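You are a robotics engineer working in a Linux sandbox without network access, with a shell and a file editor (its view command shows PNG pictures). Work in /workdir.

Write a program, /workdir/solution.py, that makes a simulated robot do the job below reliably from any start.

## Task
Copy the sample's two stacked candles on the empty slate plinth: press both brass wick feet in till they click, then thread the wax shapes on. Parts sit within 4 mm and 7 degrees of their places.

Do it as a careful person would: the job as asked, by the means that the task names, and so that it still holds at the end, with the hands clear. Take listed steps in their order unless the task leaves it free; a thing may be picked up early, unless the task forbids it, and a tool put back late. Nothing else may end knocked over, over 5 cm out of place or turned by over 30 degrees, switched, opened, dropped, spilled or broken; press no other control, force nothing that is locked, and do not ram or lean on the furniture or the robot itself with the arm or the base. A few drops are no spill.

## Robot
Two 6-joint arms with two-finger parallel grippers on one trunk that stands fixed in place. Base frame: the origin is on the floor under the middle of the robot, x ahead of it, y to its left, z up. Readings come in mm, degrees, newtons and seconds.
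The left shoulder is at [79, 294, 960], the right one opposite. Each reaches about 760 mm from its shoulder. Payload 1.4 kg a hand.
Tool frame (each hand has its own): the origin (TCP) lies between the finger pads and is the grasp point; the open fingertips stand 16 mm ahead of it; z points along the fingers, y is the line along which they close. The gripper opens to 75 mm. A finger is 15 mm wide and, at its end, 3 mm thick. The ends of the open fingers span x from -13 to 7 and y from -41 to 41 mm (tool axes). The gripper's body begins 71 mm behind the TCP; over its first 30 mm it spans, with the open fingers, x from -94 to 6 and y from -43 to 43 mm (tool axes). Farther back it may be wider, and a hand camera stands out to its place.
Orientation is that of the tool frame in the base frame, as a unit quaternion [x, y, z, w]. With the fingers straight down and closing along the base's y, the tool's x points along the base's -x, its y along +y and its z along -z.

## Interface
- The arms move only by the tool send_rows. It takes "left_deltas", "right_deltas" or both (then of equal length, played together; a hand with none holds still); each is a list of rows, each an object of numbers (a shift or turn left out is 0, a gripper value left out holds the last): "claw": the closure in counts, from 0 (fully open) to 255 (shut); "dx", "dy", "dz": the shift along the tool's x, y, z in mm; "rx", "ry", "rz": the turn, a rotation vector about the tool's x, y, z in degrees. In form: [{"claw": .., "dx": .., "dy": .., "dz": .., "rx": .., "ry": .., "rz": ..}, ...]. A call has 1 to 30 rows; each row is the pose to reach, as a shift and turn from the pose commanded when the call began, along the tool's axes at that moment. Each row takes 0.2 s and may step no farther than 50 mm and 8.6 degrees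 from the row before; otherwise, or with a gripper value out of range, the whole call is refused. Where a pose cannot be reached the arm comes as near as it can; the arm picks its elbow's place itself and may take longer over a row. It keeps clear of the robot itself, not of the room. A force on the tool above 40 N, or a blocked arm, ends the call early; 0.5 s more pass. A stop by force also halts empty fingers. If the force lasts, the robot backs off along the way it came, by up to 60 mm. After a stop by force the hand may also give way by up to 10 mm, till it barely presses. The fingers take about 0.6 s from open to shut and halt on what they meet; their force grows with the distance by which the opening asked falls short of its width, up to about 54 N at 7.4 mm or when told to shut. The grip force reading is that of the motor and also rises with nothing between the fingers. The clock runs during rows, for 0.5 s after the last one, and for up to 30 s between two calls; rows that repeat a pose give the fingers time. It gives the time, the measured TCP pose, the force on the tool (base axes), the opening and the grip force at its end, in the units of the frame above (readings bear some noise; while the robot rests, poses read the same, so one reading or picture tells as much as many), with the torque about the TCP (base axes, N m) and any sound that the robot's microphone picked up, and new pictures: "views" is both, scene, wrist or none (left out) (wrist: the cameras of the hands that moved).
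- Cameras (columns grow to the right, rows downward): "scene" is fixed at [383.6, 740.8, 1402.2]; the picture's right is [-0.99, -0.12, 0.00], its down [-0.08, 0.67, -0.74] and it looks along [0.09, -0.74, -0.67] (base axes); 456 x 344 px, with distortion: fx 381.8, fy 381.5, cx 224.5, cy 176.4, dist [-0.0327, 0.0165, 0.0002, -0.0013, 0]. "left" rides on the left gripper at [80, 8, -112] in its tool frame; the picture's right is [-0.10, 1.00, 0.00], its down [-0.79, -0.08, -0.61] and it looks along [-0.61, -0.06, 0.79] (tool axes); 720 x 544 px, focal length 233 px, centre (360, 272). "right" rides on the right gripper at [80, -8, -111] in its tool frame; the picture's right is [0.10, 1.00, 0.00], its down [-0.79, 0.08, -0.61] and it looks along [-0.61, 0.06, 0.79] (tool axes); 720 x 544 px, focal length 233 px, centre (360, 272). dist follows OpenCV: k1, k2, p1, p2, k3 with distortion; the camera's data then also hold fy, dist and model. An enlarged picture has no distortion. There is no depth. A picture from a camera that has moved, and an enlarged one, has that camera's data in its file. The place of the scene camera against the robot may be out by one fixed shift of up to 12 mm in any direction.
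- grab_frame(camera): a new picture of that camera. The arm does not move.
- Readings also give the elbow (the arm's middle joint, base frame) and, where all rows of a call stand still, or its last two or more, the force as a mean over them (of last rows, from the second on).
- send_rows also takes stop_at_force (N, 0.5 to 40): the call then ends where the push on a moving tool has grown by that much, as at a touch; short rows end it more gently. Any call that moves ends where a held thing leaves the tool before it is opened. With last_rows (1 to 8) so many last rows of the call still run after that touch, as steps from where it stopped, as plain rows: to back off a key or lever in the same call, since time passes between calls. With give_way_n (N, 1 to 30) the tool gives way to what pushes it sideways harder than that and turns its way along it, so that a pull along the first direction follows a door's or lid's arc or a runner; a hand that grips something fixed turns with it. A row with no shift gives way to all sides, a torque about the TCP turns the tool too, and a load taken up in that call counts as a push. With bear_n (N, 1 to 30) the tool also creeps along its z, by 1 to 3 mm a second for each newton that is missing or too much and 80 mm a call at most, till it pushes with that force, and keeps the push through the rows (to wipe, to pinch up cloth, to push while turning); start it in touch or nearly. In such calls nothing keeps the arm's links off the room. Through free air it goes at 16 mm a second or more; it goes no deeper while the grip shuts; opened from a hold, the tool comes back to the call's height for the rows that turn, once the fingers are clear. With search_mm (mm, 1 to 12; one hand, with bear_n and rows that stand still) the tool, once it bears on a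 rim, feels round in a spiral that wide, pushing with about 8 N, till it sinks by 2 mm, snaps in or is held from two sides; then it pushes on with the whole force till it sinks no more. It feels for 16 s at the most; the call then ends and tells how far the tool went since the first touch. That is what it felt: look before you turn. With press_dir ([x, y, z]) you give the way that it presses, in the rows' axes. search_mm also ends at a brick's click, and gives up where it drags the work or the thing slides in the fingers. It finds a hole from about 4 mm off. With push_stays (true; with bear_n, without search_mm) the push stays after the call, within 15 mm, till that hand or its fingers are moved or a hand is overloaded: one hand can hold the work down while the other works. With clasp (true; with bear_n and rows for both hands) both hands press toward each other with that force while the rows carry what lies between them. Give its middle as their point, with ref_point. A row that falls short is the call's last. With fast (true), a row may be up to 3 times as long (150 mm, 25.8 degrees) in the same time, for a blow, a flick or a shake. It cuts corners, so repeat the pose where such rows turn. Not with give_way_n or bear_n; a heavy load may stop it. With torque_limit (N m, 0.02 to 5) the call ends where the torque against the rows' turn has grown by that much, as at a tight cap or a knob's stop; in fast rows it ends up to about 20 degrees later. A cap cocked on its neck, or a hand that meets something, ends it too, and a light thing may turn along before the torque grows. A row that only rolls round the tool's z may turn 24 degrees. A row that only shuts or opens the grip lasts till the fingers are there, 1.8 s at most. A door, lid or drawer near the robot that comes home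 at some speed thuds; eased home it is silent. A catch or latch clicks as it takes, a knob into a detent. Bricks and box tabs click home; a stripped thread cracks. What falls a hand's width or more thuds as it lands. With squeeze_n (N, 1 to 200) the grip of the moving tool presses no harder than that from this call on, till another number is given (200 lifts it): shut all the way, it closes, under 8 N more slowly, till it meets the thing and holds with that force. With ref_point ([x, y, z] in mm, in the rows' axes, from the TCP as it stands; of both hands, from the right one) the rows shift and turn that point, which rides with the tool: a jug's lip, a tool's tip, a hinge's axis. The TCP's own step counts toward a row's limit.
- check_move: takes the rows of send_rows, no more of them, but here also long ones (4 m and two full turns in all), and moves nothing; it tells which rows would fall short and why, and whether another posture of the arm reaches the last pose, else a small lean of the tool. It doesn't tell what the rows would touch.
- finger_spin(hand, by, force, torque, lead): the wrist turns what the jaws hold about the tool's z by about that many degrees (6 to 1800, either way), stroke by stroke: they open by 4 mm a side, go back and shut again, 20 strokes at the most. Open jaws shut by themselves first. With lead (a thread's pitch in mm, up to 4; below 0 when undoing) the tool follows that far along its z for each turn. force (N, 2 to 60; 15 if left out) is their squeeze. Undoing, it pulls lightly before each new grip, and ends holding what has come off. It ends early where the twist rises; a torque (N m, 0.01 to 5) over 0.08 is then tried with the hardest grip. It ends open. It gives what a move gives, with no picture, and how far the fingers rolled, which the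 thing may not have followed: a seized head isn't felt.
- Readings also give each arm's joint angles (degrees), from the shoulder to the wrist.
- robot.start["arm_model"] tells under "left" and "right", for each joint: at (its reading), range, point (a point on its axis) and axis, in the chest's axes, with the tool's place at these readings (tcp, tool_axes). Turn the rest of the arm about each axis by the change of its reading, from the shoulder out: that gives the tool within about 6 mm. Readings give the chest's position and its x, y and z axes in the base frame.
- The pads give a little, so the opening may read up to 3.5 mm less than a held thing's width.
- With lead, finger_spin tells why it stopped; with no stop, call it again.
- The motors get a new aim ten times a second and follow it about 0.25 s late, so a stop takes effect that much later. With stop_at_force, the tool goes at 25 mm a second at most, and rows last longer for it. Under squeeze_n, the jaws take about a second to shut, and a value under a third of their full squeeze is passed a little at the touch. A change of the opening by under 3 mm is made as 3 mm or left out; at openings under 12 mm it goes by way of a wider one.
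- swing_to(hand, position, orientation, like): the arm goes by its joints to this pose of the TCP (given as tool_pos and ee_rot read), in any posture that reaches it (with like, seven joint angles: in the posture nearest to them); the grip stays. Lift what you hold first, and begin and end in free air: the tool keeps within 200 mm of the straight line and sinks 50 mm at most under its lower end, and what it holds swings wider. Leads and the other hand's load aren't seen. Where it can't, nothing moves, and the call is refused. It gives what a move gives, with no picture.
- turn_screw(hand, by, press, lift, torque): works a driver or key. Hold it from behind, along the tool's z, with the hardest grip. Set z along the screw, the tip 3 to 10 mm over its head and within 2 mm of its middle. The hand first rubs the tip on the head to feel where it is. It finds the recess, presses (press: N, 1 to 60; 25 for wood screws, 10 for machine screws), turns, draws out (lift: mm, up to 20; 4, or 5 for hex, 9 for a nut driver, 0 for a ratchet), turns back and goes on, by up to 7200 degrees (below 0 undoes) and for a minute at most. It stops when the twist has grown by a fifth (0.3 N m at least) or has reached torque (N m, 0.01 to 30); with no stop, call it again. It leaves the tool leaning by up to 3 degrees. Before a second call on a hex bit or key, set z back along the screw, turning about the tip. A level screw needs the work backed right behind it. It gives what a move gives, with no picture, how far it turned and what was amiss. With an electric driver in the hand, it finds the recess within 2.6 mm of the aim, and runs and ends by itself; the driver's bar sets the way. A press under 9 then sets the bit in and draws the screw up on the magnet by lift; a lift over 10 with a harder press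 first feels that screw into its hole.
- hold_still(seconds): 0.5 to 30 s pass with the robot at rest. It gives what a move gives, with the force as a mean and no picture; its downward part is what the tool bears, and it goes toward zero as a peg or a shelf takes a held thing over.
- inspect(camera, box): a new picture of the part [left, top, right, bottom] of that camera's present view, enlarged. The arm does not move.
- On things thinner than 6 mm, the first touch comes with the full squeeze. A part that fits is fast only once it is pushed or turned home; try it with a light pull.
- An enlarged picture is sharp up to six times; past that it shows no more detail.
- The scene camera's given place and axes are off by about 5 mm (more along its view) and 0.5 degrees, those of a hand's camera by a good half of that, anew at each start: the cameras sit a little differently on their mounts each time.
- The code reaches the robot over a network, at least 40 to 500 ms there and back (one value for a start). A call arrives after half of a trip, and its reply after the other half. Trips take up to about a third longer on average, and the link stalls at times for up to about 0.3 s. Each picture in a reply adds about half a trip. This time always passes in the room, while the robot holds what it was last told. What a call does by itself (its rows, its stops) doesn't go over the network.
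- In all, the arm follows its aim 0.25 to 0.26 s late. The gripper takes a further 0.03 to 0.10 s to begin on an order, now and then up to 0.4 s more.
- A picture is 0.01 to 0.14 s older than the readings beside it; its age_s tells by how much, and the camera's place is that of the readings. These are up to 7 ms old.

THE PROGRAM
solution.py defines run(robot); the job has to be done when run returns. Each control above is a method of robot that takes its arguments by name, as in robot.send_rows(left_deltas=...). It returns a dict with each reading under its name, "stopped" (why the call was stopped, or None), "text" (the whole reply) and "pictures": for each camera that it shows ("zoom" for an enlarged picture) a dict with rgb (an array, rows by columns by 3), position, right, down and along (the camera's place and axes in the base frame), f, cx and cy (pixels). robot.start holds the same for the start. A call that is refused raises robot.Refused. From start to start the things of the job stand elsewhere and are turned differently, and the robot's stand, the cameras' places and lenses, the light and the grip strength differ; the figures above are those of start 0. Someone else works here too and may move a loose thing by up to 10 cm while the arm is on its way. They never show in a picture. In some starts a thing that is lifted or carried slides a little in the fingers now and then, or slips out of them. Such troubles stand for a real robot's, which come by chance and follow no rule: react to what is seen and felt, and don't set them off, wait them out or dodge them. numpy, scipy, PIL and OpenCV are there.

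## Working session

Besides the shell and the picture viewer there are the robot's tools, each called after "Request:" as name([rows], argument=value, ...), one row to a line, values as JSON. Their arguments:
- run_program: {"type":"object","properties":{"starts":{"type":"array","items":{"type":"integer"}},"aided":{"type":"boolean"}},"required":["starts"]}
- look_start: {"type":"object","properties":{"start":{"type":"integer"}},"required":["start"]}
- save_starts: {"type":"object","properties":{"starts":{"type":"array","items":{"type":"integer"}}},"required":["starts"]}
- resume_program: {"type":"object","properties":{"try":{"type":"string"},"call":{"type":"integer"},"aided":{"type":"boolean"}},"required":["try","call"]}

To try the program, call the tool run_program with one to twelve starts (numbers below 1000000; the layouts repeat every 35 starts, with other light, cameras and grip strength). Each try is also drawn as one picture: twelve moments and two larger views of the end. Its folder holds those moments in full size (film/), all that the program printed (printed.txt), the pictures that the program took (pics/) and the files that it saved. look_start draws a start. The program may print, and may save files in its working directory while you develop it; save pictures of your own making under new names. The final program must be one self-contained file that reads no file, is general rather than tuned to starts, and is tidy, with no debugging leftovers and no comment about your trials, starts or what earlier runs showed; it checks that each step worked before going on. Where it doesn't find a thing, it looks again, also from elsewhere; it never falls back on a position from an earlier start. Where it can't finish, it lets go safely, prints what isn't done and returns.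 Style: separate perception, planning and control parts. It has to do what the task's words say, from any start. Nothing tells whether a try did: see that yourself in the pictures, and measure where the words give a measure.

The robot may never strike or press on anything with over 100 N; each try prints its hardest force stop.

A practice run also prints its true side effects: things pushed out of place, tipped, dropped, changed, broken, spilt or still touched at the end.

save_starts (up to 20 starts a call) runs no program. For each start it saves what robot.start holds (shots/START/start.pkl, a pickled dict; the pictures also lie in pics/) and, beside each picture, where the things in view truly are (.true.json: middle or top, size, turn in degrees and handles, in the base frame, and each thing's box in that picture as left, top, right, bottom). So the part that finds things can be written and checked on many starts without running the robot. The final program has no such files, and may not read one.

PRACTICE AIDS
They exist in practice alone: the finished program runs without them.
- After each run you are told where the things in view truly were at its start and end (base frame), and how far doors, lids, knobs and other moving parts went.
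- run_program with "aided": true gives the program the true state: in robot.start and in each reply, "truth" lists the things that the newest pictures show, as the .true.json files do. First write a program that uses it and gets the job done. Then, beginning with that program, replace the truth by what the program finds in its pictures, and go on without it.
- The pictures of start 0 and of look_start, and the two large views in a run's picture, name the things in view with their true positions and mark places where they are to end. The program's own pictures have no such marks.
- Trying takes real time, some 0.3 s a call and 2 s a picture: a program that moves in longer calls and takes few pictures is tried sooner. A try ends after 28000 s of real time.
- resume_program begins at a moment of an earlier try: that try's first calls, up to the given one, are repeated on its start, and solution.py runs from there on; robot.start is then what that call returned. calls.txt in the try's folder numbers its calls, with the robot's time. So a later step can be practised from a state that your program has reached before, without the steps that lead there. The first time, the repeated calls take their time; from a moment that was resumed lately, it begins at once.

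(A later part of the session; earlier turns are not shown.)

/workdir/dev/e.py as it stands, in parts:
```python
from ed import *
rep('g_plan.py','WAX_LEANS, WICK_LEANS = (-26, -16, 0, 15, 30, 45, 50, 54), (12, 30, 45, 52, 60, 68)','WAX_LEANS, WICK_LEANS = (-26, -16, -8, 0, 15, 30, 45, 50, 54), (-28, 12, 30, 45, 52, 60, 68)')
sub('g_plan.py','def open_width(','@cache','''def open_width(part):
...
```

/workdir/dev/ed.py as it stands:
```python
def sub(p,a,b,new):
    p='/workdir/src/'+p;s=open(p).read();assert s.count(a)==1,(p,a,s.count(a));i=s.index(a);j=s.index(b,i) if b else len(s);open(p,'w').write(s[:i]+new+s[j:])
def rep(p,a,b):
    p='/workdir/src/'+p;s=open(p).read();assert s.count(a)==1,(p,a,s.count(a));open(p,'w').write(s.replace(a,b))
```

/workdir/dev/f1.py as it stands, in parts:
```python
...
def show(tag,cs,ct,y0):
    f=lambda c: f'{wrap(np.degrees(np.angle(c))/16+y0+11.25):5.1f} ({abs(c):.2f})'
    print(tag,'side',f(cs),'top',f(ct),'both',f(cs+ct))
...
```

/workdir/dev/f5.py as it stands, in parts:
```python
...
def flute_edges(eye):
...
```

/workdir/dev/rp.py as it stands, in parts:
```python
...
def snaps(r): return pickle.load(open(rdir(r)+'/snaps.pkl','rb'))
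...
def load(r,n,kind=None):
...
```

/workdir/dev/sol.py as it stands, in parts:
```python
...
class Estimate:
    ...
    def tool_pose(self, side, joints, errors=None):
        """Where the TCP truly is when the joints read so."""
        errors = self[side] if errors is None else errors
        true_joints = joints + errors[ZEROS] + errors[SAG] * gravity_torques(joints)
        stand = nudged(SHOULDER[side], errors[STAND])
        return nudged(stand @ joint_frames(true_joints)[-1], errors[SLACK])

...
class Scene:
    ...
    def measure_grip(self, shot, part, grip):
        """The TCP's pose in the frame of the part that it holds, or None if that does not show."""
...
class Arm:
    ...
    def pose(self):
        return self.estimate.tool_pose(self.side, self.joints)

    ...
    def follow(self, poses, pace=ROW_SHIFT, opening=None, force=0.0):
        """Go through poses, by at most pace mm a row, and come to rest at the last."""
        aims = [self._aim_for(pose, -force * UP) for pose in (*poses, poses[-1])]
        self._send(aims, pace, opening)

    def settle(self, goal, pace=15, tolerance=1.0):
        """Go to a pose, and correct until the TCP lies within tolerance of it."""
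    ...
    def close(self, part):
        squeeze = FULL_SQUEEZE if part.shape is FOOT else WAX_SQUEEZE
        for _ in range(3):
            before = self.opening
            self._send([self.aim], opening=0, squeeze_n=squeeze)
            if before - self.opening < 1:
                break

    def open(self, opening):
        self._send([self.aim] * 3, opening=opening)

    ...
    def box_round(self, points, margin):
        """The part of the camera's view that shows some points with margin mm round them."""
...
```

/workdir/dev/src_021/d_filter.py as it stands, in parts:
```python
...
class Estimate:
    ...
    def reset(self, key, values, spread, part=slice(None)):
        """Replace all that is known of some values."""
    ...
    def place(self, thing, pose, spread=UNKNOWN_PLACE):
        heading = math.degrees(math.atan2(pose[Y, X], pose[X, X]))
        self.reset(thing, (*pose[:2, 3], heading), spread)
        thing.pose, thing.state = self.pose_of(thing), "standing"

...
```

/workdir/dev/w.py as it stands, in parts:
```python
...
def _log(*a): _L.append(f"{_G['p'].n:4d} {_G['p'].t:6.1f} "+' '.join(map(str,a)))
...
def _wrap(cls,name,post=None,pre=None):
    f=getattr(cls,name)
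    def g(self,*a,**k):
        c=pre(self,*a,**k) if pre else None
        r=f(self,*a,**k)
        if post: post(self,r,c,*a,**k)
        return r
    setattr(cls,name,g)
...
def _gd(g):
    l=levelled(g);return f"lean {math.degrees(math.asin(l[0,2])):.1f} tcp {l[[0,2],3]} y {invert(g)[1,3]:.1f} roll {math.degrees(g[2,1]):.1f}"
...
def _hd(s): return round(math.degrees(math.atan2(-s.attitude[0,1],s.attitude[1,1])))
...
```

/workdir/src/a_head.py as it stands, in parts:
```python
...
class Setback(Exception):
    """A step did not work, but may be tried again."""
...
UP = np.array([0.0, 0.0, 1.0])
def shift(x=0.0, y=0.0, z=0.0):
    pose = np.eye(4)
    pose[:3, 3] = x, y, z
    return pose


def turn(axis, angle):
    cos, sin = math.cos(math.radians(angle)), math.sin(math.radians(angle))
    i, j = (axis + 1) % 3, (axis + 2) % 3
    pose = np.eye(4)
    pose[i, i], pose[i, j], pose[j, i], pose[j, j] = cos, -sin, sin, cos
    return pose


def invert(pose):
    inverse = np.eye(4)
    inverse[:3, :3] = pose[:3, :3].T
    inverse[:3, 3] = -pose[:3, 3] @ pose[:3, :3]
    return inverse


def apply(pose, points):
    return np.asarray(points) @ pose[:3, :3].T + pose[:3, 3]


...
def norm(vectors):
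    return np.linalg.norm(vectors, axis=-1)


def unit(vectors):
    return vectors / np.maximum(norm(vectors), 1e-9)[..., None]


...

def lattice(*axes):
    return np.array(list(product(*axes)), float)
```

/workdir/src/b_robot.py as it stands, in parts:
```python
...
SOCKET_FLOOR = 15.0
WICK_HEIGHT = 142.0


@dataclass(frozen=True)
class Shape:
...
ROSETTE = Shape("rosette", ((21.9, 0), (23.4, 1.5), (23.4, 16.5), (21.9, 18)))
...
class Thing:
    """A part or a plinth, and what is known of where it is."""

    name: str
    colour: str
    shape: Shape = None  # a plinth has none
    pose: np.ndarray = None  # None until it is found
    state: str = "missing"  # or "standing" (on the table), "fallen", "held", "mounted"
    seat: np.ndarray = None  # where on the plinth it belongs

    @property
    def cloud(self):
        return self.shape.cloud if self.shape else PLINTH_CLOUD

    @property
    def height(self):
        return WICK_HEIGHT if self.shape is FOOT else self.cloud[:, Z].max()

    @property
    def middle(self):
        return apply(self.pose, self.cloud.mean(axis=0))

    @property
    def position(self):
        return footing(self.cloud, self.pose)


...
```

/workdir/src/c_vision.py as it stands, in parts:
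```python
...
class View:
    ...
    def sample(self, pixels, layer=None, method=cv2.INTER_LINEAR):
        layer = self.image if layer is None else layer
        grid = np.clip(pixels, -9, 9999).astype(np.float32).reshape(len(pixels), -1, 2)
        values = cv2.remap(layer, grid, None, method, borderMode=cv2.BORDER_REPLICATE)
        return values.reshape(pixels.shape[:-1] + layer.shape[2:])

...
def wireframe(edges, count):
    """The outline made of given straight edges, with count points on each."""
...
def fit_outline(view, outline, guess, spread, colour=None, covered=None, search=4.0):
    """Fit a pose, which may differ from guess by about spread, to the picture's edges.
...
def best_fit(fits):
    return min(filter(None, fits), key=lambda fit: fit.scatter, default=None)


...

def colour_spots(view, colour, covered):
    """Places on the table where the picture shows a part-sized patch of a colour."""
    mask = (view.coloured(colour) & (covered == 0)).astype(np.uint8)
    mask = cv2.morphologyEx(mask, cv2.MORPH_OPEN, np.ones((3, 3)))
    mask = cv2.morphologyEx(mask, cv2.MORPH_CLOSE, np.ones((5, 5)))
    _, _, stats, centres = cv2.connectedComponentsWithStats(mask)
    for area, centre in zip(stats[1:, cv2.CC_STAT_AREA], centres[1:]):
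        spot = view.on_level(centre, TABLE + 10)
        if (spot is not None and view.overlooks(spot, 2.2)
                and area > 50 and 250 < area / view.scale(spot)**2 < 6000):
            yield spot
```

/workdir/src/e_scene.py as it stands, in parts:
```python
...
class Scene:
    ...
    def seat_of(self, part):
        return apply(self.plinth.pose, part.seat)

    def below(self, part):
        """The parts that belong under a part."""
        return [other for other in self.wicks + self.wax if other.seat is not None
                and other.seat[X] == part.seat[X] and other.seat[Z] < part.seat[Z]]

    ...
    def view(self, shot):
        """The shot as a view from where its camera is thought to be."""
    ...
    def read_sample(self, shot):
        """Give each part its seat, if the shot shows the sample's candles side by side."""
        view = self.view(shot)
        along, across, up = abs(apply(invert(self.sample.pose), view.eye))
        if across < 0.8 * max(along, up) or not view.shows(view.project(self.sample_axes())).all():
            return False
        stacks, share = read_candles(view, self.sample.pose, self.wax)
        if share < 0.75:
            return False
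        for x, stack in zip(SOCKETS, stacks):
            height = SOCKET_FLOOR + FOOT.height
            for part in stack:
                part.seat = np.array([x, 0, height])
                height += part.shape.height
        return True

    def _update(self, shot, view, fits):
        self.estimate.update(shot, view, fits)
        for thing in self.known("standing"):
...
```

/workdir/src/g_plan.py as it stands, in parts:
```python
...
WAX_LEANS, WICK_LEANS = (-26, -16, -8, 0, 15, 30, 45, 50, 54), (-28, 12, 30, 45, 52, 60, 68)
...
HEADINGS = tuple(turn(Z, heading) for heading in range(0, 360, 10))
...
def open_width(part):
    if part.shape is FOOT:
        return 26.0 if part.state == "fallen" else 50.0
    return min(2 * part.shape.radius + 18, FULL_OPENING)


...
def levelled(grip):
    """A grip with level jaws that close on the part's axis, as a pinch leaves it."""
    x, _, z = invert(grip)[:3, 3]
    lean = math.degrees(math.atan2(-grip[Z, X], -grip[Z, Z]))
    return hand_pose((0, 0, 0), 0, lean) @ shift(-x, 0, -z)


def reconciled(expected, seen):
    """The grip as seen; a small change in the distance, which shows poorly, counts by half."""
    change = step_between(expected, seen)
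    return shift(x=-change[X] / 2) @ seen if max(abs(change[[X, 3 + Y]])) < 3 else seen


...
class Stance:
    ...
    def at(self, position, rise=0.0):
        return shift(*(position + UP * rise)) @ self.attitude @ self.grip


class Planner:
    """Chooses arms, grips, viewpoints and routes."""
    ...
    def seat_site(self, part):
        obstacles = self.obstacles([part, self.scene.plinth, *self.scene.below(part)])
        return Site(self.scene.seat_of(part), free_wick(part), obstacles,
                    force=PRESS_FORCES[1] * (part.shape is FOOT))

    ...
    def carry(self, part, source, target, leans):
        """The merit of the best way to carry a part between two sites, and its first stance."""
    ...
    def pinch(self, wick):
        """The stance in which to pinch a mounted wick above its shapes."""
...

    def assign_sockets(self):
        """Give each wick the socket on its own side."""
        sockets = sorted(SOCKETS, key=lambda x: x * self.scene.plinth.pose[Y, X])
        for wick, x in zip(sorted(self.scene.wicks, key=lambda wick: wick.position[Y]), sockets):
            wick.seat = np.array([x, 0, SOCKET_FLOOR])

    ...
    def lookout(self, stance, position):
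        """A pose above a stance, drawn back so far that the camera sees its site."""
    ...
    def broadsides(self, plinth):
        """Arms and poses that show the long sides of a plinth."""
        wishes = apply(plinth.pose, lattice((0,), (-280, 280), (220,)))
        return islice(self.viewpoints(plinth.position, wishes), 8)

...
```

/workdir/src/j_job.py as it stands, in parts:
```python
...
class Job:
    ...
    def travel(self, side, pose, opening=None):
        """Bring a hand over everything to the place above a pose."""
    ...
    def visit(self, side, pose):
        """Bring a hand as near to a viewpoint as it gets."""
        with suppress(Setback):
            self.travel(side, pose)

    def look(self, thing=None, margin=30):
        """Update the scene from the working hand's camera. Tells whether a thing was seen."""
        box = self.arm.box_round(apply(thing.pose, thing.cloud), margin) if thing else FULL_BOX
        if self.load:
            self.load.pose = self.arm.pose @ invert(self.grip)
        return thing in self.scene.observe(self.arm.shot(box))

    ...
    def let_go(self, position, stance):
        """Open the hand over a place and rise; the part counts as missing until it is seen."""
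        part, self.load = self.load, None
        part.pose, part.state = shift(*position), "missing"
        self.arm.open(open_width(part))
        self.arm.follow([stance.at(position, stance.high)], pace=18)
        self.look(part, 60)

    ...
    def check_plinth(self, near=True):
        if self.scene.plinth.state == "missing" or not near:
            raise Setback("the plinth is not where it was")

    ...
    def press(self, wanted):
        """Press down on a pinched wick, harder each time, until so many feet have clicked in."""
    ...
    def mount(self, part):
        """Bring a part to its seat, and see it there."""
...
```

```bash
cd /workdir && cat src/j_job.py
```

```text
# ======================================================================================
# The job
# ======================================================================================

ATTEMPTS = 12
PRESS_RAMP = np.array([0.3, 0.45, 0.6, 0.7, 0.8, 0.9, 1, 1, 1, 0.8, 0.6, 0.4, 0.2, 0, 0])
SEARCH_OFFSETS = ((0, 0), (-2.5, 0), (2.5, 0), (0, 2.5), (0, -2.5), (0, 0))
CREEP = 1.4  # how far a level hand gets ahead as it starts to bear on something
SLIDE_FORCE = 0.8  # N; a straight push keeps a shape from jamming on its wick


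class Job:
    """Leads one arm at a time through the steps, while the other one is parked."""

    def __init__(self, robot):
        self.scene = Scene({side: camera_mount(robot.start, side) for side in SIDES})
        self.planner = Planner(self.scene)
        self.ear = Ear()
        self.arms = {side: Arm(robot, side, self.scene.estimate, self.ear) for side in SIDES}
        self.arm = self.arms["left"]
        self.load = self.grip = None  # the part in the hand, and the TCP's pose in its frame

    # Moving and looking

    def travel(self, side, pose, opening=None):
        """Bring a hand over everything to the place above a pose."""
        if side != self.arm.side:
            self.park()
            self.arm = self.arms[side]
        hang = self.grip[Z, 3] + self.load.height / 5 if self.load else 0.0
        self.arm.trim[:] = 0
        self.arm.follow(self.planner.route(side, self.arm.pose, pose, hang), opening=opening)

    def park(self):
        self.travel(self.arm.side, self.planner.posed(self.arm.side, PARKED))

    def visit(self, side, pose):
        """Bring a hand as near to a viewpoint as it gets."""
        with suppress(Setback):
            self.travel(side, pose)

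    def look(self, thing=None, margin=30):
        """Update the scene from the working hand's camera. Tells whether a thing was seen."""
        box = self.arm.box_round(apply(thing.pose, thing.cloud), margin) if thing else FULL_BOX
        if self.load:
            self.load.pose = self.arm.pose @ invert(self.grip)
        return thing in self.scene.observe(self.arm.shot(box))

    def examine(self, part, spot):
        return self.scene.examine(self.arm.shot(self.arm.box_round([spot], 65)), part, spot)

    def find(self, thing):
        """Look for a missing thing from here, and then from one place after another."""
        tour = self.planner.tour(self.arm.side, thing)
        while thing.state == "missing":
            shot = self.arm.shot(FULL_BOX)
            self.scene.observe(shot)
            if thing.state != "missing" or thing.shape and any(
                    self.examine(thing, spot) for spot in self.scene.leads(shot, thing)):
                return
            viewpoint = next(tour, None)
            if viewpoint is None:
                raise Unfinished(f"the {thing.name} is nowhere to be seen")
            self.visit(*viewpoint)

    def survey(self):
        """Map the table and calibrate both arms."""
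        shots = []
        for side in ("right", "left"):
            calibrated = False
            for joints in SURVEY:
                self.visit(side, self.planner.posed(side, joints))
                shots.append(self.arm.shot())
                calibrated = calibrated or self.scene.calibrate_mount(shots[-1])
        self.scene.calibrate_arms(shots)
        for shot in shots:
            self.scene.observe(shot)

    def study(self, plinth):
        """Find out which way a plinth faces and, from the sample, where each part belongs."""
        scene = self.scene
        self.find(plinth)
        unread = plinth is scene.sample
        for viewpoint in self.planner.broadsides(plinth):
            if scene.plate_votes[plinth] >= CERTAIN and not unread:
                return
            self.visit(*viewpoint)
            self.look(plinth)
            if unread and scene.plate_votes[plinth] >= CERTAIN:
                box = self.arm.box_round(scene.sample_axes(), 35)
                unread = not scene.read_sample(self.arm.shot(box))
        if scene.plate_votes[plinth] < CERTAIN / 2 or unread:
            raise Unfinished(f"the {plinth.name} cannot be made out")

    # Handling a part

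    def take(self, part, stance):
        arm = self.arms[stance.side]
        state, middle, axis = part.state, part.middle, part.pose[:3, Z]

        def check_place(seen):
            if not seen:
                part.state = "missing"
            moved, tipped = norm(part.middle - middle), norm(part.pose[:3, Z] - axis)
            if part.state != state or moved > 12 or tipped > 0.5:
                raise Setback(f"the {part.name} is not where it was")

        self.travel(arm.side, self.planner.lookout(stance, part.position), open_width(part))
        self.look()
        check_place(state != "fallen" or self.examine(part, part.middle))
        self.travel(arm.side, stance.at(part.position, stance.high))
        arm.settle(stance.at(part.position, stance.high), pace=25, tolerance=5)
        arm.follow([stance.at(part.position, 35)], pace=20)
        check_place(state == "fallen" or self.look(part) or self.look(part, 90)
                    or past_shelf(arm.camera[:3, 3], part.position) < part.shape.radius / 2)
        arm.settle(stance.at(part.position, 12), tolerance=2)
        arm.settle(stance.at(part.position), pace=6, tolerance=1.3)
        arm.close(part)
        self.load, self.grip, part.state = part, levelled(invert(part.pose) @ arm.pose), "held"
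        self.check_load()
        arm.follow([shift(z=45) @ arm.pose], pace=12)
        self.check_load()

    def check_load(self):
        if not self.holding():
            raise Setback(f"the {self.load.name} is not in the hand")

    def holding(self):
        shape = self.load.shape
        if shape is FOOT:
            return 0.7 < self.arm.opening < 5
        return shape.radius < self.arm.opening < 2 * shape.radius + 3

    def check_grip(self, stance):
        """See how the part now sits in the hand, and suit a stance to that."""
        self.check_load()
        part, arm = self.load, self.arm
        places = np.vstack([apply(arm.pose @ invert(grip), part.cloud)
                            for grip in slid_grips(part, self.grip)])
        seen = self.scene.measure_grip(arm.shot(arm.box_round(places, 14)), part, self.grip)
        if seen is not None:
            stance.grip = self.grip = reconciled(self.grip, levelled(seen))

    def let_go(self, position, stance):
        """Open the hand over a place and rise; the part counts as missing until it is seen."""
        part, self.load = self.load, None
        part.pose, part.state = shift(*position), "missing"
        self.arm.open(open_width(part))
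        self.arm.follow([stance.at(position, stance.high)], pace=18)
        self.look(part, 60)

    def stance_at(self, site):
        stance = self.planner.stance(self.arm.side, self.grip, open_width(self.load), site)
        if stance is None:
            raise Setback(f"the hand cannot get there with the {self.load.name}")
        return stance

    def put_down(self, position, stance):
        self.travel(stance.side, stance.at(position, stance.high))
        with suppress(Blocked):
            self.check_grip(stance)
            self.arm.settle(stance.at(position, 30), pace=20, tolerance=2)
            self.check_grip(stance)
            self.arm.follow([stance.at(position, -2)], pace=4)
        self.let_go(position, stance)

    def bring_over_seat(self):
        """Carry the load to the plinth, which is checked on the way. Gives the stance there."""
        plinth, part = self.scene.plinth, self.load
        for _ in range(3):
            site = self.planner.seat_site(part)
            stance = self.stance_at(site)
            self.travel(stance.side, self.planner.lookout(stance, site.position))
            self.check_grip(stance)
            if not self.look(plinth):
                self.look()
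            self.check_plinth()
            if norm(self.scene.seat_of(part) - site.position) < 10:
                self.travel(stance.side, stance.at(site.position, stance.high))
                return stance
        raise Setback("the plinth keeps moving")

    def check_plinth(self, near=True):
        if self.scene.plinth.state == "missing" or not near:
            raise Setback("the plinth is not where it was")

    def poise(self, stance, rise, offset):
        """Hold the load exactly over its seat. Gives the hand's pose for the seat itself."""
        for _ in range(3):
            seat = self.scene.seat_of(self.load)
            hover = stance.at(seat, rise + 20)
            self.arm.follow([hover], pace=15)
            self.check_grip(stance)
            self.look(self.scene.plinth, 10)
            moved = norm(self.scene.seat_of(self.load) - seat)
            self.check_plinth(moved < 20)
            if moved < 3:
                break
        aside = apply(stance.attitude, (offset[X] - CREEP * self.grip[X, Z], offset[Y], 0))
        seated = stance.at(self.scene.seat_of(self.load) + aside)
        self.arm.settle(shift(z=rise) @ seated, pace=8, tolerance=0.8)
        return seated

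    def height_over(self, pose):
        return (self.arm.pose - pose)[Z, 3]

    def press_in(self, wick):
        """Set the held wick's foot into its socket and press it until it clicks."""
        stance, arm = self.bring_over_seat(), self.arm
        for offset in SEARCH_OFFSETS:
            seated = self.poise(stance, 7.5, offset)
            arm.push(shift(z=4) @ seated, (0, 1, 2, 3, 3))
            for radius in (1.5, 3, 4.5, 6):
                if self.height_over(seated) > 2.2:
                    arm.stir(shift(z=3) @ seated, radius, 3)
            if self.height_over(seated) < 2.2 and self.press(len(self.mounted_wicks()) + 1):
                return self.let_go(self.scene.seat_of(wick), stance)
        raise Setback("a wick's foot did not click in")

    def press(self, wanted):
        """Press down on a pinched wick, harder each time, until so many feet have clicked in."""
        pose = self.arm.pose
        for force in PRESS_FORCES:
            with suppress(Setback):
                self.arm.push(pose, force * PRESS_RAMP)
            if self.ear.latched >= wanted:
                return True
        return False

    def mounted_wicks(self):
        return [wick for wick in self.scene.wicks if wick.state == "mounted"]

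    def refasten(self):
        """Press the mounted wicks in again if one of them was heard to come out."""
        wicks, hand = self.mounted_wicks(), self.arm.pose[:3, 3]
        for wick in 3 * sorted(wicks, key=lambda wick: norm(wick.position - hand)):
            if self.ear.latched >= len(wicks):
                return
            stance = self.planner.pinch(wick)
            self.travel(stance.side, self.planner.lookout(stance, wick.position), open_width(wick))
            self.look(self.scene.plinth)
            self.check_plinth()
            self.travel(stance.side, stance.at(wick.position, stance.high))
            self.arm.settle(stance.at(wick.position), pace=8)
            self.arm.close(wick)
            self.press(len(wicks))
            self.arm.open(open_width(wick))
        if self.ear.latched < len(wicks):
            raise Unfinished("a wick's foot does not stay in")

    def thread(self, part):
        """Lower the held shape onto its wick."""
        stance, arm = self.bring_over_seat(), self.arm
        tip = free_wick(part)
        for offset in SEARCH_OFFSETS:
            seated = self.poise(stance, tip + 3.5, offset)
            entered = shift(z=tip - 12) @ seated
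            arm.follow([entered], pace=3)
            for radius in (2, 3):
                if self.height_over(entered) > 5:
                    arm.stir(entered, radius, SLIDE_FORCE / 2)
            if self.height_over(entered) < 5 and norm((arm.pose - seated)[:2, 3]) < 4.5:
                lowest = shift(z=max(tip - headroom(self.grip), 0) + 2) @ seated
                arm.follow([entered, lowest], pace=5, force=SLIDE_FORCE)
                return self.let_go(self.scene.seat_of(part), stance)
        raise Setback(f"the {part.name} did not go onto its wick")

    def recover(self):
        """Empty the hand: put its part down upright, or note that it has fallen out."""
        part = self.load
        if part is None:
            return
        self.arm.close(part)
        if self.holding():
            return self.put_down(*self.planner.resting_place(self.arm.side, part, self.grip))
        part.pose, part.state, self.load = shift(*self.arm.pose[:2, 3], TABLE), "missing", None
        self.arm.open(FULL_OPENING)

    def mount(self, part):
        """Bring a part to its seat, and see it there."""
        for _ in range(ATTEMPTS):
            try:
                self.recover()
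                for thing in (self.scene.plinth, part, *self.scene.wicks, *self.scene.wax):
                    self.find(thing)
                self.refasten()
                if part.state == "mounted":
                    return
                fallen = part.state == "fallen"
                stance, stop = self.planner.next_move(part)
                self.take(part, stance)
                if fallen:
                    self.recover()
                elif stop is not None:
                    self.put_down(stop, self.stance_at(self.planner.table_site(part, stop)))
                elif part.shape is FOOT:
                    self.press_in(part)
                else:
                    self.thread(part)
            except Setback as setback:
                print(f"Trying again: {setback}.")
        raise Unfinished(f"the {part.name} could not be brought to its place")

    def work(self):
        self.survey()
        self.study(self.scene.sample)
        self.study(self.scene.plinth)
        for wick in self.scene.wicks:
            self.find(wick)
        self.planner.assign_sockets()
        for part in self.scene.wicks + sorted(self.scene.wax, key=lambda part: part.seat[Z]):
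            self.mount(part)


def run(robot):
    job = Job(robot)
    try:
        job.work()
    except (Setback, Unfinished) as reason:
        left = [part.name for part in job.scene.wicks + job.scene.wax if part.state != "mounted"]
        print(f"Not done, as {reason}. Not in place: {', '.join(left)}.")
    with suppress(Setback, Unfinished):
        job.recover()
        job.park()
```

```bash
cd /workdir && cat dev/build.sh dev/ed.py dev/w.py dev/f5.py dev/f8.py dev/rp.py
```

```text
#!/bin/bash
# usage: build.sh extra files appended
cd /workdir; cat src/[a-z]_*.py > solution.py; cp solution.py dev/sol.py; for f in "$@"; do cat dev/$f >> solution.py; done; python3 -m py_compile solution.py
cd dev; python3 lint.py
def sub(p,a,b,new):
    p='/workdir/src/'+p;s=open(p).read();assert s.count(a)==1,(p,a,s.count(a));i=s.index(a);j=s.index(b,i) if b else len(s);open(p,'w').write(s[:i]+new+s[j:])
def rep(p,a,b):
    p='/workdir/src/'+p;s=open(p).read();assert s.count(a)==1,(p,a,s.count(a));open(p,'w').write(s.replace(a,b))


import pickle as _pk, time as _tm, zlib as _zl, traceback as _tb, json as _js
np.set_printoptions(precision=1,suppress=True,linewidth=220)
class _Proxy:
    def __init__(s,r): s.r=r;s.start=r.start;s.Refused=r.Refused;s.n=0;s.t=0;s.truth=None;s.T={}
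    def __getattr__(s,k):
        def f(**a):
            r=getattr(s.r,k)(**a);s.n+=1;s.t=r.get('t',s.t)
            if r.get('pictures'): s.truth=r.get('truth')
            if r.get('heard') or r.get('stopped'): _log('   HEARD',r.get('heard'),r.get('stopped'))
            for l in r['text'].split('\n'):
                if 'out of reach' in l: _log('   TEXT',l)
            return r
        return f
_L=[];_S={};_G={}
def _log(*a): _L.append(f"{_G['p'].n:4d} {_G['p'].t:6.1f} "+' '.join(map(str,a)))
def _tn(t): return t['name'].replace(' wax','').replace(' slate','').replace('finished ','')
def _true(th):
    c=[t for t in _G['p'].truth or [] if _tn(t)==th.name]
    return min(c,key=lambda t:norm(np.array(t['centre'])[:2]-th.position[:2])) if c else None
def _wrap(cls,name,post=None,pre=None):
    f=getattr(cls,name)
    def g(self,*a,**k):
        c=pre(self,*a,**k) if pre else None
        r=f(self,*a,**k)
        if post: post(self,r,c,*a,**k)
        return r
    setattr(cls,name,g)
def _state(sc):
    e=sc.estimate;key=lambda k:k if isinstance(k,str) else sc.things.index(k)
    return _pk.dumps(dict(mounts=e.mounts,slots={key(k):v for k,v in e.slots.items()},mean=e.mean,cov=e.covariance,eye=e.last_eye,wood=sc.wood,votes={key(k):v for k,v in sc.plate_votes.items()},seen=np.packbits(sc.seen),expl=np.packbits(sc.explained),things=[(t.pose,t.state,t.seat) for t in sc.things]))
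def _snap(kind):
    def pre(sc,shot,*a):
        d=dict(kind=kind,side=shot.side,joints=shot.joints.copy(),opening=shot.opening,pic={k:v for k,v in shot.picture.items() if k!='rgb'},truth=shot.truth,state=_state(sc),args=[sc.things.index(x) if isinstance(x,Thing) else x for x in a])
        _S[shot.n,kind]=d;return [(t.state,None if t.pose is None else t.position.copy()) for t in sc.things],_tm.process_time()
    return pre
def _shot(a,r,c,*x,**k): r.n=_G['p'].n;r.truth=_G['p'].truth
def _obs(sc,r,c,shot):
    ch=[f"{t.name}:{s}>{t.state}@{t.position[:2]}" for t,(s,p) in zip(sc.things,c[0]) if s!=t.state or (s=='standing' and norm(p-t.position)>4)]
    _log(f'  look #{shot.n} {shot.side} f{shot.picture["f"]:.0f} n={len(r)}{" P" if sc.plinth in r else ""} {_tm.process_time()-c[1]:.1f}s',*ch)
def _gd(g):
    l=levelled(g);return f"lean {math.degrees(math.asin(l[0,2])):.1f} tcp {l[[0,2],3]} y {invert(g)[1,3]:.1f} roll {math.degrees(g[2,1]):.1f}"
_wrap(Arm,'shot',_shot)
_wrap(Setback,'__init__',lambda s,r,c,m:_log('SETBACK',m))
_wrap(Scene,'observe',_obs,_snap('observe'))
_wrap(Scene,'measure_grip',lambda s,r,c,shot,p,g:_log(f'  grip #{shot.n} w {shot.opening} was',_gd(g),'now',None if r is None else _gd(r)),_snap('grip'))
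_wrap(Scene,'read_sample',lambda s,r,c,shot:_log(f'  read #{shot.n}',r,[p.name for p in sorted(s.wax,key=lambda p:tuple(p.seat))] if r else ''),_snap('read'))
_wrap(Scene,'calibrate_mount',lambda s,r,c,shot:_log('  mount',shot.side,r))
_wrap(Arm,'settle',lambda a,r,c,g,*x,**k:_log('  settle',_G['p'].n-c,(a.pose-g)[:3,3]),lambda *a,**k:_G['p'].n)
_wrap(Arm,'_send',lambda a,*x,**k:_G.setdefault('trace',[]).append(a.pose[:3,3]))
_wrap(Arm,'settle',None,lambda a,g,*x,**k:_G.update(trace=[],goal=g))
_wrap(Blocked,'__init__',lambda *a:_log('  TRACE',*[t-_G['goal'][:3,3] for t in _G['trace']],_G['job'].arm.joints))
_wrap(Arm,'close',lambda a,r,c,*x:_log('  close',a.opening))
_wrap(Job,'height_over',lambda j,r,c,p:_log('  over',(j.arm.pose-p)[:3,3]) if '  over' not in _L[-1] or not _L[-1].startswith(f"{_G['p'].n:4d}") else 0)
_wrap(Job,'let_go',None,lambda j,pos,st:_log('  let go',(j.arm.pose-st.at(pos))[:3,3]))
_wrap(Job,'mount',None,lambda j,p:_log('== ',p.name))
def _hd(s): return round(math.degrees(math.atan2(-s.attitude[0,1],s.attitude[1,1])))
_wrap(Job,'stance_at',lambda j,r,c,s:_log(f'  stance h{_hd(r)} low {r.low:.0f} ease {r.ease:.2f}'))
_wrap(Planner,'resting_place',lambda s,r,c,*a:_log(f'  rest {r[0]} h{_hd(r[1])} tilt {lean_of(r[1].attitude):.0f} ease {r[1].ease:.2f} {_tm.process_time()-c:.1f}s'),lambda *a:_tm.process_time())
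_wrap(Scene,'examine',lambda s,r,c,shot,p,spot:_log(f'  examine #{shot.n} {p.name} at {spot[:2]}',r,p.state,(p.position,round(lean_of(p.pose))) if r else '','true',[(t['centre'],t['tilt']) for t in shot.truth or [] if _tn(t)==p.name]),_snap('examine'))
_wrap(Planner,'next_move',lambda s,r,c,p,*a:_log(f'  plan {p.position[:2]} {r[0].side} h{_hd(r[0])} ease {r[0].ease:.2f}',_gd(r[0].grip),'via',r[1],f'{_tm.process_time()-c:.1f}s'),lambda *a:_tm.process_time())
_wrap(Job,'__init__',lambda j,*a:_G.update(job=j))
_run=run
_ORDER=(['footed wick','red disc','cream rosette','green saucer','yellow disc','pink rosette','blue cone'],['footed wick','teal disc','orange ball','purple rosette','cream saucer','red ball'])
def _check(p):
    T={}
    for c in ('scene','left','right'):
        for t in p.grab_frame(camera=c).get('truth') or []: T[t['name'],tuple(t['centre'])]=t
        if not T or len([t for t in T.values() if 'sample' not in t['name']])>=14: break
    T=list(T.values());pl=[t for t in T if 'plinth' in t['name']]
    if not pl: return 'no truth'
    P=shift(*pl[0]['centre'][:2],740)@turn(Z,pl[0]['yaw']);bad=[];H={f'{c} {s.name}':s.height for c,s in WAX_SHAPES}
    for x,l in zip(SOCKETS,_ORDER):
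        z=29
        for n in l:
            w=apply(P,(x,0,z+H[n]/2 if n in H else 86));z+=H.get(n,0)
            c=[(norm(w-t['centre']),t) for t in T if _tn(t)==n]
            if not c: bad.append(n+' unseen');continue
            d,t=min(c,key=lambda c:c[0])
            if d>3 or min(t['tilt'],180-t['tilt'] if 'cone' not in n else 999)>4 or (n not in H and t['centre'][2]>826): bad.append(f"{n} {t['centre']-w} tilt {t['tilt']}")
    return 'OK' if not bad else 'BAD '+'; '.join(bad)
def run(robot):
    p=_G['p']=_Proxy(robot);t0=_tm.process_time()
    try: _run(p)
    except Exception: print(_tb.format_exc()[-150:]);_log(_tb.format_exc())
    m=f'RESULT {_check(p)} calls {p.n} t {p.t} cpu {_tm.process_time()-t0:.0f}';_log(m);print(m[:60])
    open('log.txt','w').write('\n'.join(_L)+'\n');_pk.dump(_S,open('snaps.pkl','wb'))
from f1 import *
import time
DEPTH=float(os.environ.get('D',1.1));BEV=float(os.environ.get('B',1.5))
def flute_edges(eye):
    a=np.linspace(0,math.tau,64,endpoint=False);out=np.c_[np.cos(a),np.sin(a),0*a]
    dent=DEPTH*(1-abs(np.cos(8*a)))[:,None]
    _,low,high,top=(out*(r-dent)+UP*z for r,z in ((21.9,0),(23.4,BEV),(23.4,18-BEV),(23.4-BEV,18)))
    facing=(unit(eye-low)*out).sum(axis=1)>0.25
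    low,high,top=(np.stack([c,np.roll(c,1,axis=0)],axis=1) for c in (low,high,top))
    cr=np.stack([low[:,0],high[:,0]],1)[2::4][facing[2::4]]
    cr=np.vstack([np.stack([cr[:,0]+(cr[:,1]-cr[:,0])*s for s in (k/4,k/4+.25)],1) for k in range(4)])
    return np.vstack([low[facing],high[facing],top,cr])
def fit_flutes(view,pose,sp=np.array([1,1,1,1,1,4.])):
    fits=[]
    for ph in np.arange(0,22.5,22.5/6):
        g=pose@turn(Z,ph)
        fits.append(fit_outline(view,wireframe(flute_edges(apply(invert(g),view.eye)),2),g,sp,search=0.5))
    return sorted(filter(None,fits),key=lambda f:f.scatter)
if __name__=='__main__':
 E=[];ims=[];L=[]
 for r in sys.argv[1:]:
  for (n,kind),d in snaps(r).items():
    if kind=='grip' and d['args'][0] in (5,6,7):
        sc,sh,(p,g)=load(r,n,kind);v=sc.view(sh);m=sc.measure_grip(sh,p,g)
        T=[t for t in sh.truth if t['name'].replace(' wax','')==p.name]
        if m is None or not T: continue
        tool=sc.estimate.tool_pose(sh.side,sh.joints);v.pose=sc.estimate.camera_pose(sh.side,np.eye(4));v.hand=v.blank()
        t0=time.time();F=fit_flutes(v,invert(m));e=[wrap(yaw(tool@f.pose)-T[0]['yaw']) for f in F];E.append(e[0])
        print(f'{r} {n} {p.name[:6]} lean {math.degrees(math.asin(levelled(m)[0,2])):3.0f}',' '.join(f'{x:5.1f}({f.scatter:.2f})' for x,f in zip(e,F)),f'{F[0].support:.2f} {time.time()-t0:.1f}s')
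        if len(ims)<6 and len(E)%2: ims.append(draw(v,[apply(F[0].pose,flute_edges(apply(invert(F[0].pose),v.eye))[:,0]),F[0].pixels],apply(F[0].pose,9*UP),32,400,1.3));L.append(f'{r}:{n}')
 print(np.mean(E),np.std(E),np.abs(E).max());mont(ims,3,'../a.png',labels=L)
from rp import *
done=set();out=[]
for d in sorted(glob.glob(sys.argv[1]))[::-1]:
  r=d.split('/')[-1].replace('_start','.');lay=int(r.split('.')[1])%35
  for (n,kind),s in snaps(r).items():
    if kind=='grip' and s['args'][0] in (5,6,7):
        last=max(m for (m,k),t in snaps(r).items() if k=='grip' and t['args'][0]==s['args'][0])
        if n!=last or (lay,s['args'][0]) in done: continue
        done.add((lay,s['args'][0]));sc,sh,(p,g)=load(r,n,kind);pl=Planner(sc);site=pl.seat_site(p);e=[]
        for ph in np.arange(0,22.5,2.25):
            site.attitudes=[turn(Z,ph+22.5*i) for i in range(16)];st=pl.stance(sh.side,g,open_width(p),site);e.append(st.ease if st else -9)
        out.append((round(min(e),2),round(max(e),2),r,p.name[:4]))
print(len(out));print(' '.join(f'{a:.2f}/{b:.2f}:{r}{n}' for a,b,r,n in sorted(out)[:25]))
from sol import *
import pickle,glob,os,sys
from vz import *
from mont import mont
from functools import lru_cache
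def rdir(r):
    a,_,b=str(r).partition('.');return glob.glob(f'/workdir/runs/{int(a):03d}_start{b or "*"}')[0]
@lru_cache(2)
def snaps(r): return pickle.load(open(rdir(r)+'/snaps.pkl','rb'))
@lru_cache(9)
def pics(r):
    ns=[int(l.split()[0]) for l in open(rdir(r)+'/calls.txt') if 'inspect' in l];fs=sorted(glob.glob(rdir(r)+'/pics/*_zoom.png'),key=lambda f:int(os.path.basename(f).split('_')[0]))
    return dict(zip(ns,fs))
def load(r,n,kind=None):
    S=snaps(r);d=next(v for k,v in S.items() if k[0]==n and kind in (None,k[1]));s=pickle.loads(d['state'])
    sc=Scene(s['mounts']);e=sc.estimate;key=lambda k:k if isinstance(k,str) else sc.things[k]
    e.slots={key(k):v for k,v in s['slots'].items()};e.mean,e.covariance,e.last_eye=s['mean'],s['cov'],s['eye'];sc.wood=s['wood']
    sc.plate_votes={key(k):v for k,v in s['votes'].items()}
    sc.seen,sc.explained=(np.unpackbits(s[k])[:sc.seen.size].reshape(sc.seen.shape).astype(bool) for k in ('seen','expl'))
    for t,v in zip(sc.things,s['things']): t.pose,t.state,t.seat=v[:3]
    rgb=cv2.imread(pics(r)[n])[...,::-1].copy()
    sh=Shot(d['side'],d['joints'],d['opening'],dict(d['pic'],rgb=rgb));sh.truth=d['truth'];sh.n=n
    return sc,sh,[sc.things[a] if isinstance(a,int) else a for a in d['args']]
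def outl(v,cloud,pose,n=90): return apply(pose,silhouette(cloud,n)(v,pose)[0])
```

```bash
cd /workdir && cat dev/f7.py dev/f4.py; ls runs | tail -15
```

```text
from f5 import *
# flute fit on the look after letting go, and on the sample, with one edge set
E=[];ES=[]
for d in sorted(glob.glob(sys.argv[1])):
  r=d.split('/')[-1].replace('_start','.');s=r
  for l in open(d+'/log.txt'):
    if 'rosette:missing>mounted' in l:
        n=int(l.split()[0]);sc,sh,_=load(r,n,'observe');p=[p for p in sc.wax[3:6] if p.name+':missing>mounted' in l][0]
        sc.observe(sh);v=sc.view(sh);T=[t for t in sh.truth if t['name'].replace(' wax','')==p.name];P=[t for t in sh.truth if 'plinth' in t['name']]
        fits=[]
        for ph in np.arange(0,22.5,22.5/5):
            g=p.pose@turn(Z,ph);fits.append(fit_outline(v,wireframe(flute_edges(apply(invert(g),v.eye)),2),g,np.array([1.5,1.5,1.5,1,1,4]),search=1.5))
        f=best_fit(fits)
        if T and P: e=wrap(yaw(f.pose)-yaw(sc.plinth.pose)-T[0]['yaw']+P[0]['yaw']);E.append(e);s+=f'  {e:5.1f} ({f.support:.2f})'
    if 'read #' in l and 'True' in l:
        n=int(l.split()[0]);sc,sh,_=load(r,n,'read');v=sc.view(sh);sc.read_sample(sh)
        for p in sc.wax[3:6]:
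            pose=sc.sample.pose@shift(*p.seat);fits=[]
            for ph in np.arange(0,22.5,22.5/5):
                g=pose@turn(Z,ph);fits.append(fit_outline(v,wireframe(flute_edges(apply(invert(g),v.eye)),2),g,np.array([1.5,1.5,1.5,1,1,4]),search=1.5))
            f=best_fit(fits);e=wrap(yaw(f.pose)-yaw(pose));ES.append(e);s+=f'  {e:5.1f} ({f.support:.2f})'
        s+=' |'
  print(s)
print(np.std(E),np.abs(E).max(),np.std(ES),np.abs(ES).max())
from rp import *
import re
out=[]
for d in sorted(glob.glob(sys.argv[1])):
    S=pickle.load(open(d+'/snaps.pkl','rb'));lg=open(d+'/log.txt').read()
    for i,name in ((5,'cream'),(6,'pink'),(7,'purple')):
        g=[n for (n,k),s in S.items() if k=='grip' and s['args'][0]==i]
        if not g: continue
        ys=[(n,t['yaw']) for (n,k),s in S.items() if n>=g[-1] for t in s['truth'] or [] if t['name']==name+' wax rosette']
        pl=[t['yaw'] for (n,k),s in S.items() for t in s['truth'] or [] if 'plinth' in t['name']][-1]
        lo=[l for l in lg.split('\n') if 'let go' in l and int(l.split()[0])>g[-1]]
        if len(ys)<3 or not lo: continue
        h=float(lo[0].strip(']').split()[-1]);w=lambda a:(a+180)%360-180
        lean=math.degrees(math.asin(S[g[-1],'grip']['args'][1][0,2]))
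        out.append((round(h),round(lean),w(ys[2][1]-ys[0][1]),w(ys[-1][1]-ys[2][1]),(ys[-1][1]-pl+11.25)%22.5-11.25,d[-2:]+name[:2]))
print('(drop, lean, turn at release, turn later, final off)')
print(' '.join(f'({a},{b},{c:.0f},{e:.0f},{f:.0f},{n})' for a,b,c,e,f,n in sorted(out)))
032_start66
032_start67
032_start68
033_start69
033_start70
033_start71
033_start72
033_start73
033_start74
033_start75
033_start76
033_start77
033_start78
033_start79
033_start80
```

```bash
cd /workdir && cp -r src src_033 && cd dev && cat > e34.py <<'EOF'
from ed import *
rep('a_head.py','''def lattice(*axes):''','''def heading_of(pose):
    return math.degrees(math.atan2(pose[Y, X], pose[X, X]))


def lattice(*axes):''')
rep('b_robot.py','''WICK_HEIGHT = 142.0
''','''WICK_HEIGHT = 142.0
FLUTES, FLUTE_DEPTH = 16, 1.1  # round a rosette
FLUTE_PITCH = 360 / FLUTES
''')
rep('b_robot.py','''    seat: np.ndarray = None  # where on the plinth it belongs
''','''    seat: np.ndarray = None  # where on the plinth it belongs
    seat_turn: float = 0.0  # how a rosette's flutes are turned there
''')
rep('c_vision.py','''def colour_spots(view''','''def flute_edges(eye):
    """The rims and grooves of a rosette that show from a place in its own frame."""
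    angles = np.linspace(0, math.tau, 4 * FLUTES, endpoint=False)
    outward = np.c_[np.cos(angles), np.sin(angles), 0 * angles]
    dents = FLUTE_DEPTH * (1 - abs(np.cos(FLUTES * angles / 2)))[:, None]
    _, low, high, top = (outward * (radius - dents) + UP * z for radius, z in ROSETTE.profile)
    facing = (unit(eye - low) * outward).sum(axis=1) > 0.25
    grooves = np.linspace(low, high, 5, axis=1)[2::4][facing[2::4]]
    low, high, top = (np.stack([rim, np.roll(rim, 1, axis=0)], axis=1) for rim in (low, high, top))
    return np.vstack([low[facing], high[facing], top, *(grooves[:, i:i + 2] for i in range(4))])


def flute_turn(view, pose):
    """How far the rosette at a pose is turned about its axis, or None if that does not show."""
    guesses = [pose @ turn(Z, FLUTE_PITCH * i / 5) for i in range(5)]
    fit = best_fit(fit_outline(view, wireframe(flute_edges(apply(invert(guess), view.eye)), 2),
                               guess, np.array([1.5, 1.5, 1.5, 1, 1, 4]), search=1.5)
                   for guess in guesses)
    if not fit or min(fit.seen, fit.support) < 0.5:
        return None
    return math.remainder(heading_of(invert(pose) @ fit.pose), FLUTE_PITCH)


def colour_spots(view''')
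rep('d_filter.py','''        heading = math.degrees(math.atan2(pose[Y, X], pose[X, X]))
        self.reset(thing, (*pose[:2, 3], heading), spread)
''','''        self.reset(thing, (*pose[:2, 3], heading_of(pose)), spread)
''')
rep('e_scene.py','''    def below(self, part):''','''    def seat_pose(self, part):
        return self.plinth.pose @ shift(*part.seat) @ turn(Z, part.seat_turn)

    def below(self, part):''')
rep('e_scene.py','''                height += part.shape.height
        return True
''','''                height += part.shape.height
                if part.shape is ROSETTE:
                    part.seat_turn = flute_turn(view, self.sample.pose @ shift(*part.seat)) or 0.0
        return True
''')
rep('g_plan.py','''    def assign_sockets(self):''','''    def aligned(self, part, stance, flutes):
        """A stance at a rosette's seat, turned to make up for the turn of its flutes in the hand."""
        site, best = self.seat_site(part), (-np.inf, stance)
        heading = heading_of(self.scene.seat_pose(part)) - flutes
        for error in range(-10, 11, 2):
            site.attitudes = [turn(Z, heading + error + FLUTE_PITCH * i) for i in range(FLUTES)]
            if turned := self.stance(stance.side, stance.grip, open_width(part), site):
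                merit = min(turned.ease, 0.3) - abs(error) / 15
                best = max(best, (merit, turned), key=itemgetter(0))
        return best[1]

    def twist(self, part, angle):
        """The stance from which a hand can turn a mounted shape by an angle."""
        site = self.seat_site(part)
        _, stance = max((self.carry(part, replace(site, attitudes=[heading]),
                                    replace(site, attitudes=[turn(Z, angle) @ heading]), WAX_LEANS)
                         for heading in HEADINGS), key=itemgetter(0))
        if stance is None:
            raise Setback(f"no hand can turn the {part.name}")
        self.tried.append((part, stance))
        return stance

    def assign_sockets(self):''')
rep('j_job.py','''SLIDE_FORCE = 0.8  # N; a straight push keeps a shape from jamming on its wick
''','''SLIDE_FORCE = 0.8  # N; a straight push keeps a shape from jamming on its wick
FLUTE_TOLERANCE, TWISTS = 4.0, 4
''')
rep('j_job.py','''    def find(self, thing):''','''    def flutes_at(self, pose):
        shot = self.arm.shot(self.arm.box_round(apply(pose, ROSETTE.cloud), 25))
        return flute_turn(self.scene.view(shot), pose)

    def misturn(self, part):
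        """How far a mounted rosette is turned from its seat, seen from here or from elsewhere."""
        for viewpoint in self.planner.broadsides(self.scene.plinth):
            error = self.flutes_at(self.scene.seat_pose(part))
            if error is not None:
                return error
            self.visit(*viewpoint)
            self.look(self.scene.plinth)
        raise Setback(f"the flutes of the {part.name} do not show")

    def find(self, thing):''')
rep('j_job.py','''            if norm(self.scene.seat_of(part) - site.position) < 10:
''','''            if norm(self.scene.seat_of(part) - site.position) < 10:
                if part.shape is ROSETTE:
                    flutes = self.flutes_at(self.arm.pose @ invert(self.grip))
                    stance = self.planner.aligned(part, stance, flutes or 0.0)
''')
rep('j_job.py','''    def refasten(self):''','''    def grasp_mounted(self, part, stance):
        self.travel(stance.side, self.planner.lookout(stance, part.position), open_width(part))
        self.look(self.scene.plinth)
        self.check_plinth()
        self.travel(stance.side, stance.at(part.position, stance.high))
        self.arm.settle(stance.at(part.position, stance.low), pace=8)
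        self.arm.close(part)

    def refasten(self):''')
sub('j_job.py','''            stance = self.planner.pinch(wick)
''','''            self.press(len(wicks))''','''            self.grasp_mounted(wick, self.planner.pinch(wick))
''')
rep('j_job.py','''    def recover(self):''','''    def twist(self, part, angle):
        """Turn a mounted shape on its wick."""
        stance = self.planner.twist(part, angle)
        self.grasp_mounted(part, stance)
        self.load, self.grip = part, stance.grip
        steps = [replace(stance, attitude=turn(Z, step) @ stance.attitude)
                 for step in np.linspace(0, angle, 8)]
        self.arm.follow([step.at(part.position, stance.low) for step in steps])
        self.let_go(part.position, steps[-1])

    def recover(self):''')
rep('j_job.py','''    def work(self):''','''    def align(self, part):
        """See that a mounted rosette's flutes lie as in the sample, and turn it if they don't."""
        for _ in range(TWISTS):
            with suppress(Setback):
                error = self.misturn(part)
                if abs(error) < FLUTE_TOLERANCE:
                    return
                self.twist(part, -error)
            self.mount(part)
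        print(f"The {part.name} may not be turned as in the sample.")

    def work(self):''')
rep('j_job.py','''            self.mount(part)


def run''','''            self.mount(part)
            if part.shape is ROSETTE:
                self.align(part)


def run''')
EOF
python3 e34.py && python3 - <<'EOF'
s=open('/workdir/dev/w.py').read()
s=s.replace("_wrap(Job,'__init__'","""def _fl(j,r,c,pose):
    T=[t for t in _G['p'].truth or [] if 'rosette' in t['name'] and 'sample' not in t['name']]
    t=min(T,key=lambda t:norm(np.array(t['centre'])-apply(pose,9*UP))) if T else None
    _log('  flutes',None if r is None else round(r,1),'true',t and round(math.remainder(t['yaw']-heading_of(pose),22.5),1),t and t['tilt'])
_wrap(Job,'flutes_at',_fl)
_wrap(Planner,'aligned',lambda s,r,c,p,st,f:_log(f'  aligned h{_hd(r)} ease {r.ease:.2f} off {math.remainder(heading_of(r.attitude)+f-heading_of(s.scene.seat_pose(p)),22.5):.0f} seat {p.seat_turn:.1f}'))
_wrap(Planner,'twist',lambda s,r,c,p,a:_log(f'  TWIST {a:.1f} {r.side} h{_hd(r)} low {r.low:.0f} ease {r.ease:.2f}',_gd(r.grip),f'{_tm.process_time()-c:.1f}s'),lambda *a:_tm.process_time())
_wrap(Job,'__init__'""")
s=s.replace("""    return 'OK' if not bad""","""            if 'rosette' in n:
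                ys.append(round(math.remainder(t['yaw']-pl[0]['yaw'],22.5)))
                if abs(ys[-1])>6: bad.append(n+' turned')
    return f'OK {ys}' if not bad""").replace("bad=[];H=","bad=[];ys=[];H=")
open('/workdir/dev/w.py','w').write(s)
open('/workdir/dev/t.py','w').write('''
Planner.aligned=lambda s,p,st,f:st
''')
EOF
./build.sh w.py t.py; cat lint.py | head -40
```

```text
long 1557 101
import dis,builtins,types,sol,re
src=open('/workdir/dev/sol.py').read()
def walk(c):
    yield c
    for k in c.co_consts:
        if isinstance(k,types.CodeType): yield from walk(k)
for c in walk(compile(src,'s','exec')):
    for i in dis.get_instructions(c):
        if i.opname=='LOAD_GLOBAL' and not hasattr(sol,i.argval) and not hasattr(builtins,i.argval): print('UNDEFINED',i.argval,'in',c.co_name)
for n in set(re.findall(r'def (\w+)',src))|{n for n in vars(sol) if not n.startswith('__')}:
    if len(re.findall(r'\b'+n+r'\b',src))<2 and n!='run' and not n.startswith('__'): print('unused',n)
for pre,cls in (('planner',sol.Planner),('scene',sol.Scene),('arm',sol.Arm),('estimate',sol.Estimate),('view',sol.View)):
    for n in set(re.findall(r'\b'+pre+r'\.(\w+)',src)):
        if not hasattr(cls,n) and n not in cls.__init__.__code__.co_names and n not in('opening','reading'): print('ATTR?',pre,n)
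for i,l in enumerate(src.split('\n')):
    if len(l)>100: print('long',i+1,len(l))
```

```bash
cd /workdir/dev && python3 - <<'EOF'
from ed import *
rep('g_plan.py','''"""A stance at a rosette's seat, turned to make up for the turn of its flutes in the hand."""''','''"""A stance at a rosette's seat that makes up for the turn of its flutes in the hand."""''')
EOF
./build.sh w.py t.py; cat > f9.py <<'EOF'
from rp import *
E=[];N=[]
for d in sorted(glob.glob(sys.argv[1])):
  r=d.split('/')[-1].replace('_start','.')
  for (n,kind),s in snaps(r).items():
    if kind=='grip' and s['args'][0] in (5,6,7):
        sc,sh,(p,g)=load(r,n,kind);m=sc.measure_grip(sh,p,g)
        T=[t for t in sh.truth if t['name'].replace(' wax','')==p.name]
        if m is None or not T: continue
        pose=sc.estimate.tool_pose(sh.side,sh.joints)@invert(reconciled(g,levelled(m)))
        f=flute_turn(sc.view(sh),pose)
        if f is None: N.append((r,n));continue
        E.append((round(math.remainder(heading_of(pose)+f-T[0]['yaw'],22.5),1),round(f),r,n))
print(len(E),N,np.std([e[0] for e in E]),sorted(E)[:4],sorted(E)[-4:]);print(np.histogram([e[1] for e in E],np.arange(-12,13,3))[0])
EOF
OMP_NUM_THREADS=1 python3 f9.py '/workdir/runs/033_*' & OMP_NUM_THREADS=1 python3 f9.py '/workdir/runs/032_*'; wait
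```

```text
73 [] 0.7466821590043132 [(-1.3, 2, '032.61', 180), (-1.2, -8, '032.65', 340), (-1.1, -9, '032.65', 222), (-1.0, -8, '032.65', 344)] [(1.7, 8, '032.63', 299), (1.8, 9, '032.63', 286), (1.9, 4, '032.63', 399), (1.9, 4, '032.63', 403)]
[10 12 10  2  8 14  9  8]
72 [] 0.6092886334807903 [(-1.2, -2, '033.70', 292), (-1.2, 8, '033.70', 206), (-1.1, -3, '033.70', 382), (-1.1, -2, '033.70', 296)] [(1.1, -9, '033.75', 177), (1.1, -7, '033.75', 264), (1.2, -8, '033.75', 356), (1.3, -8, '033.75', 360)]
[ 6 10 10 18  8  2 16  2]
```

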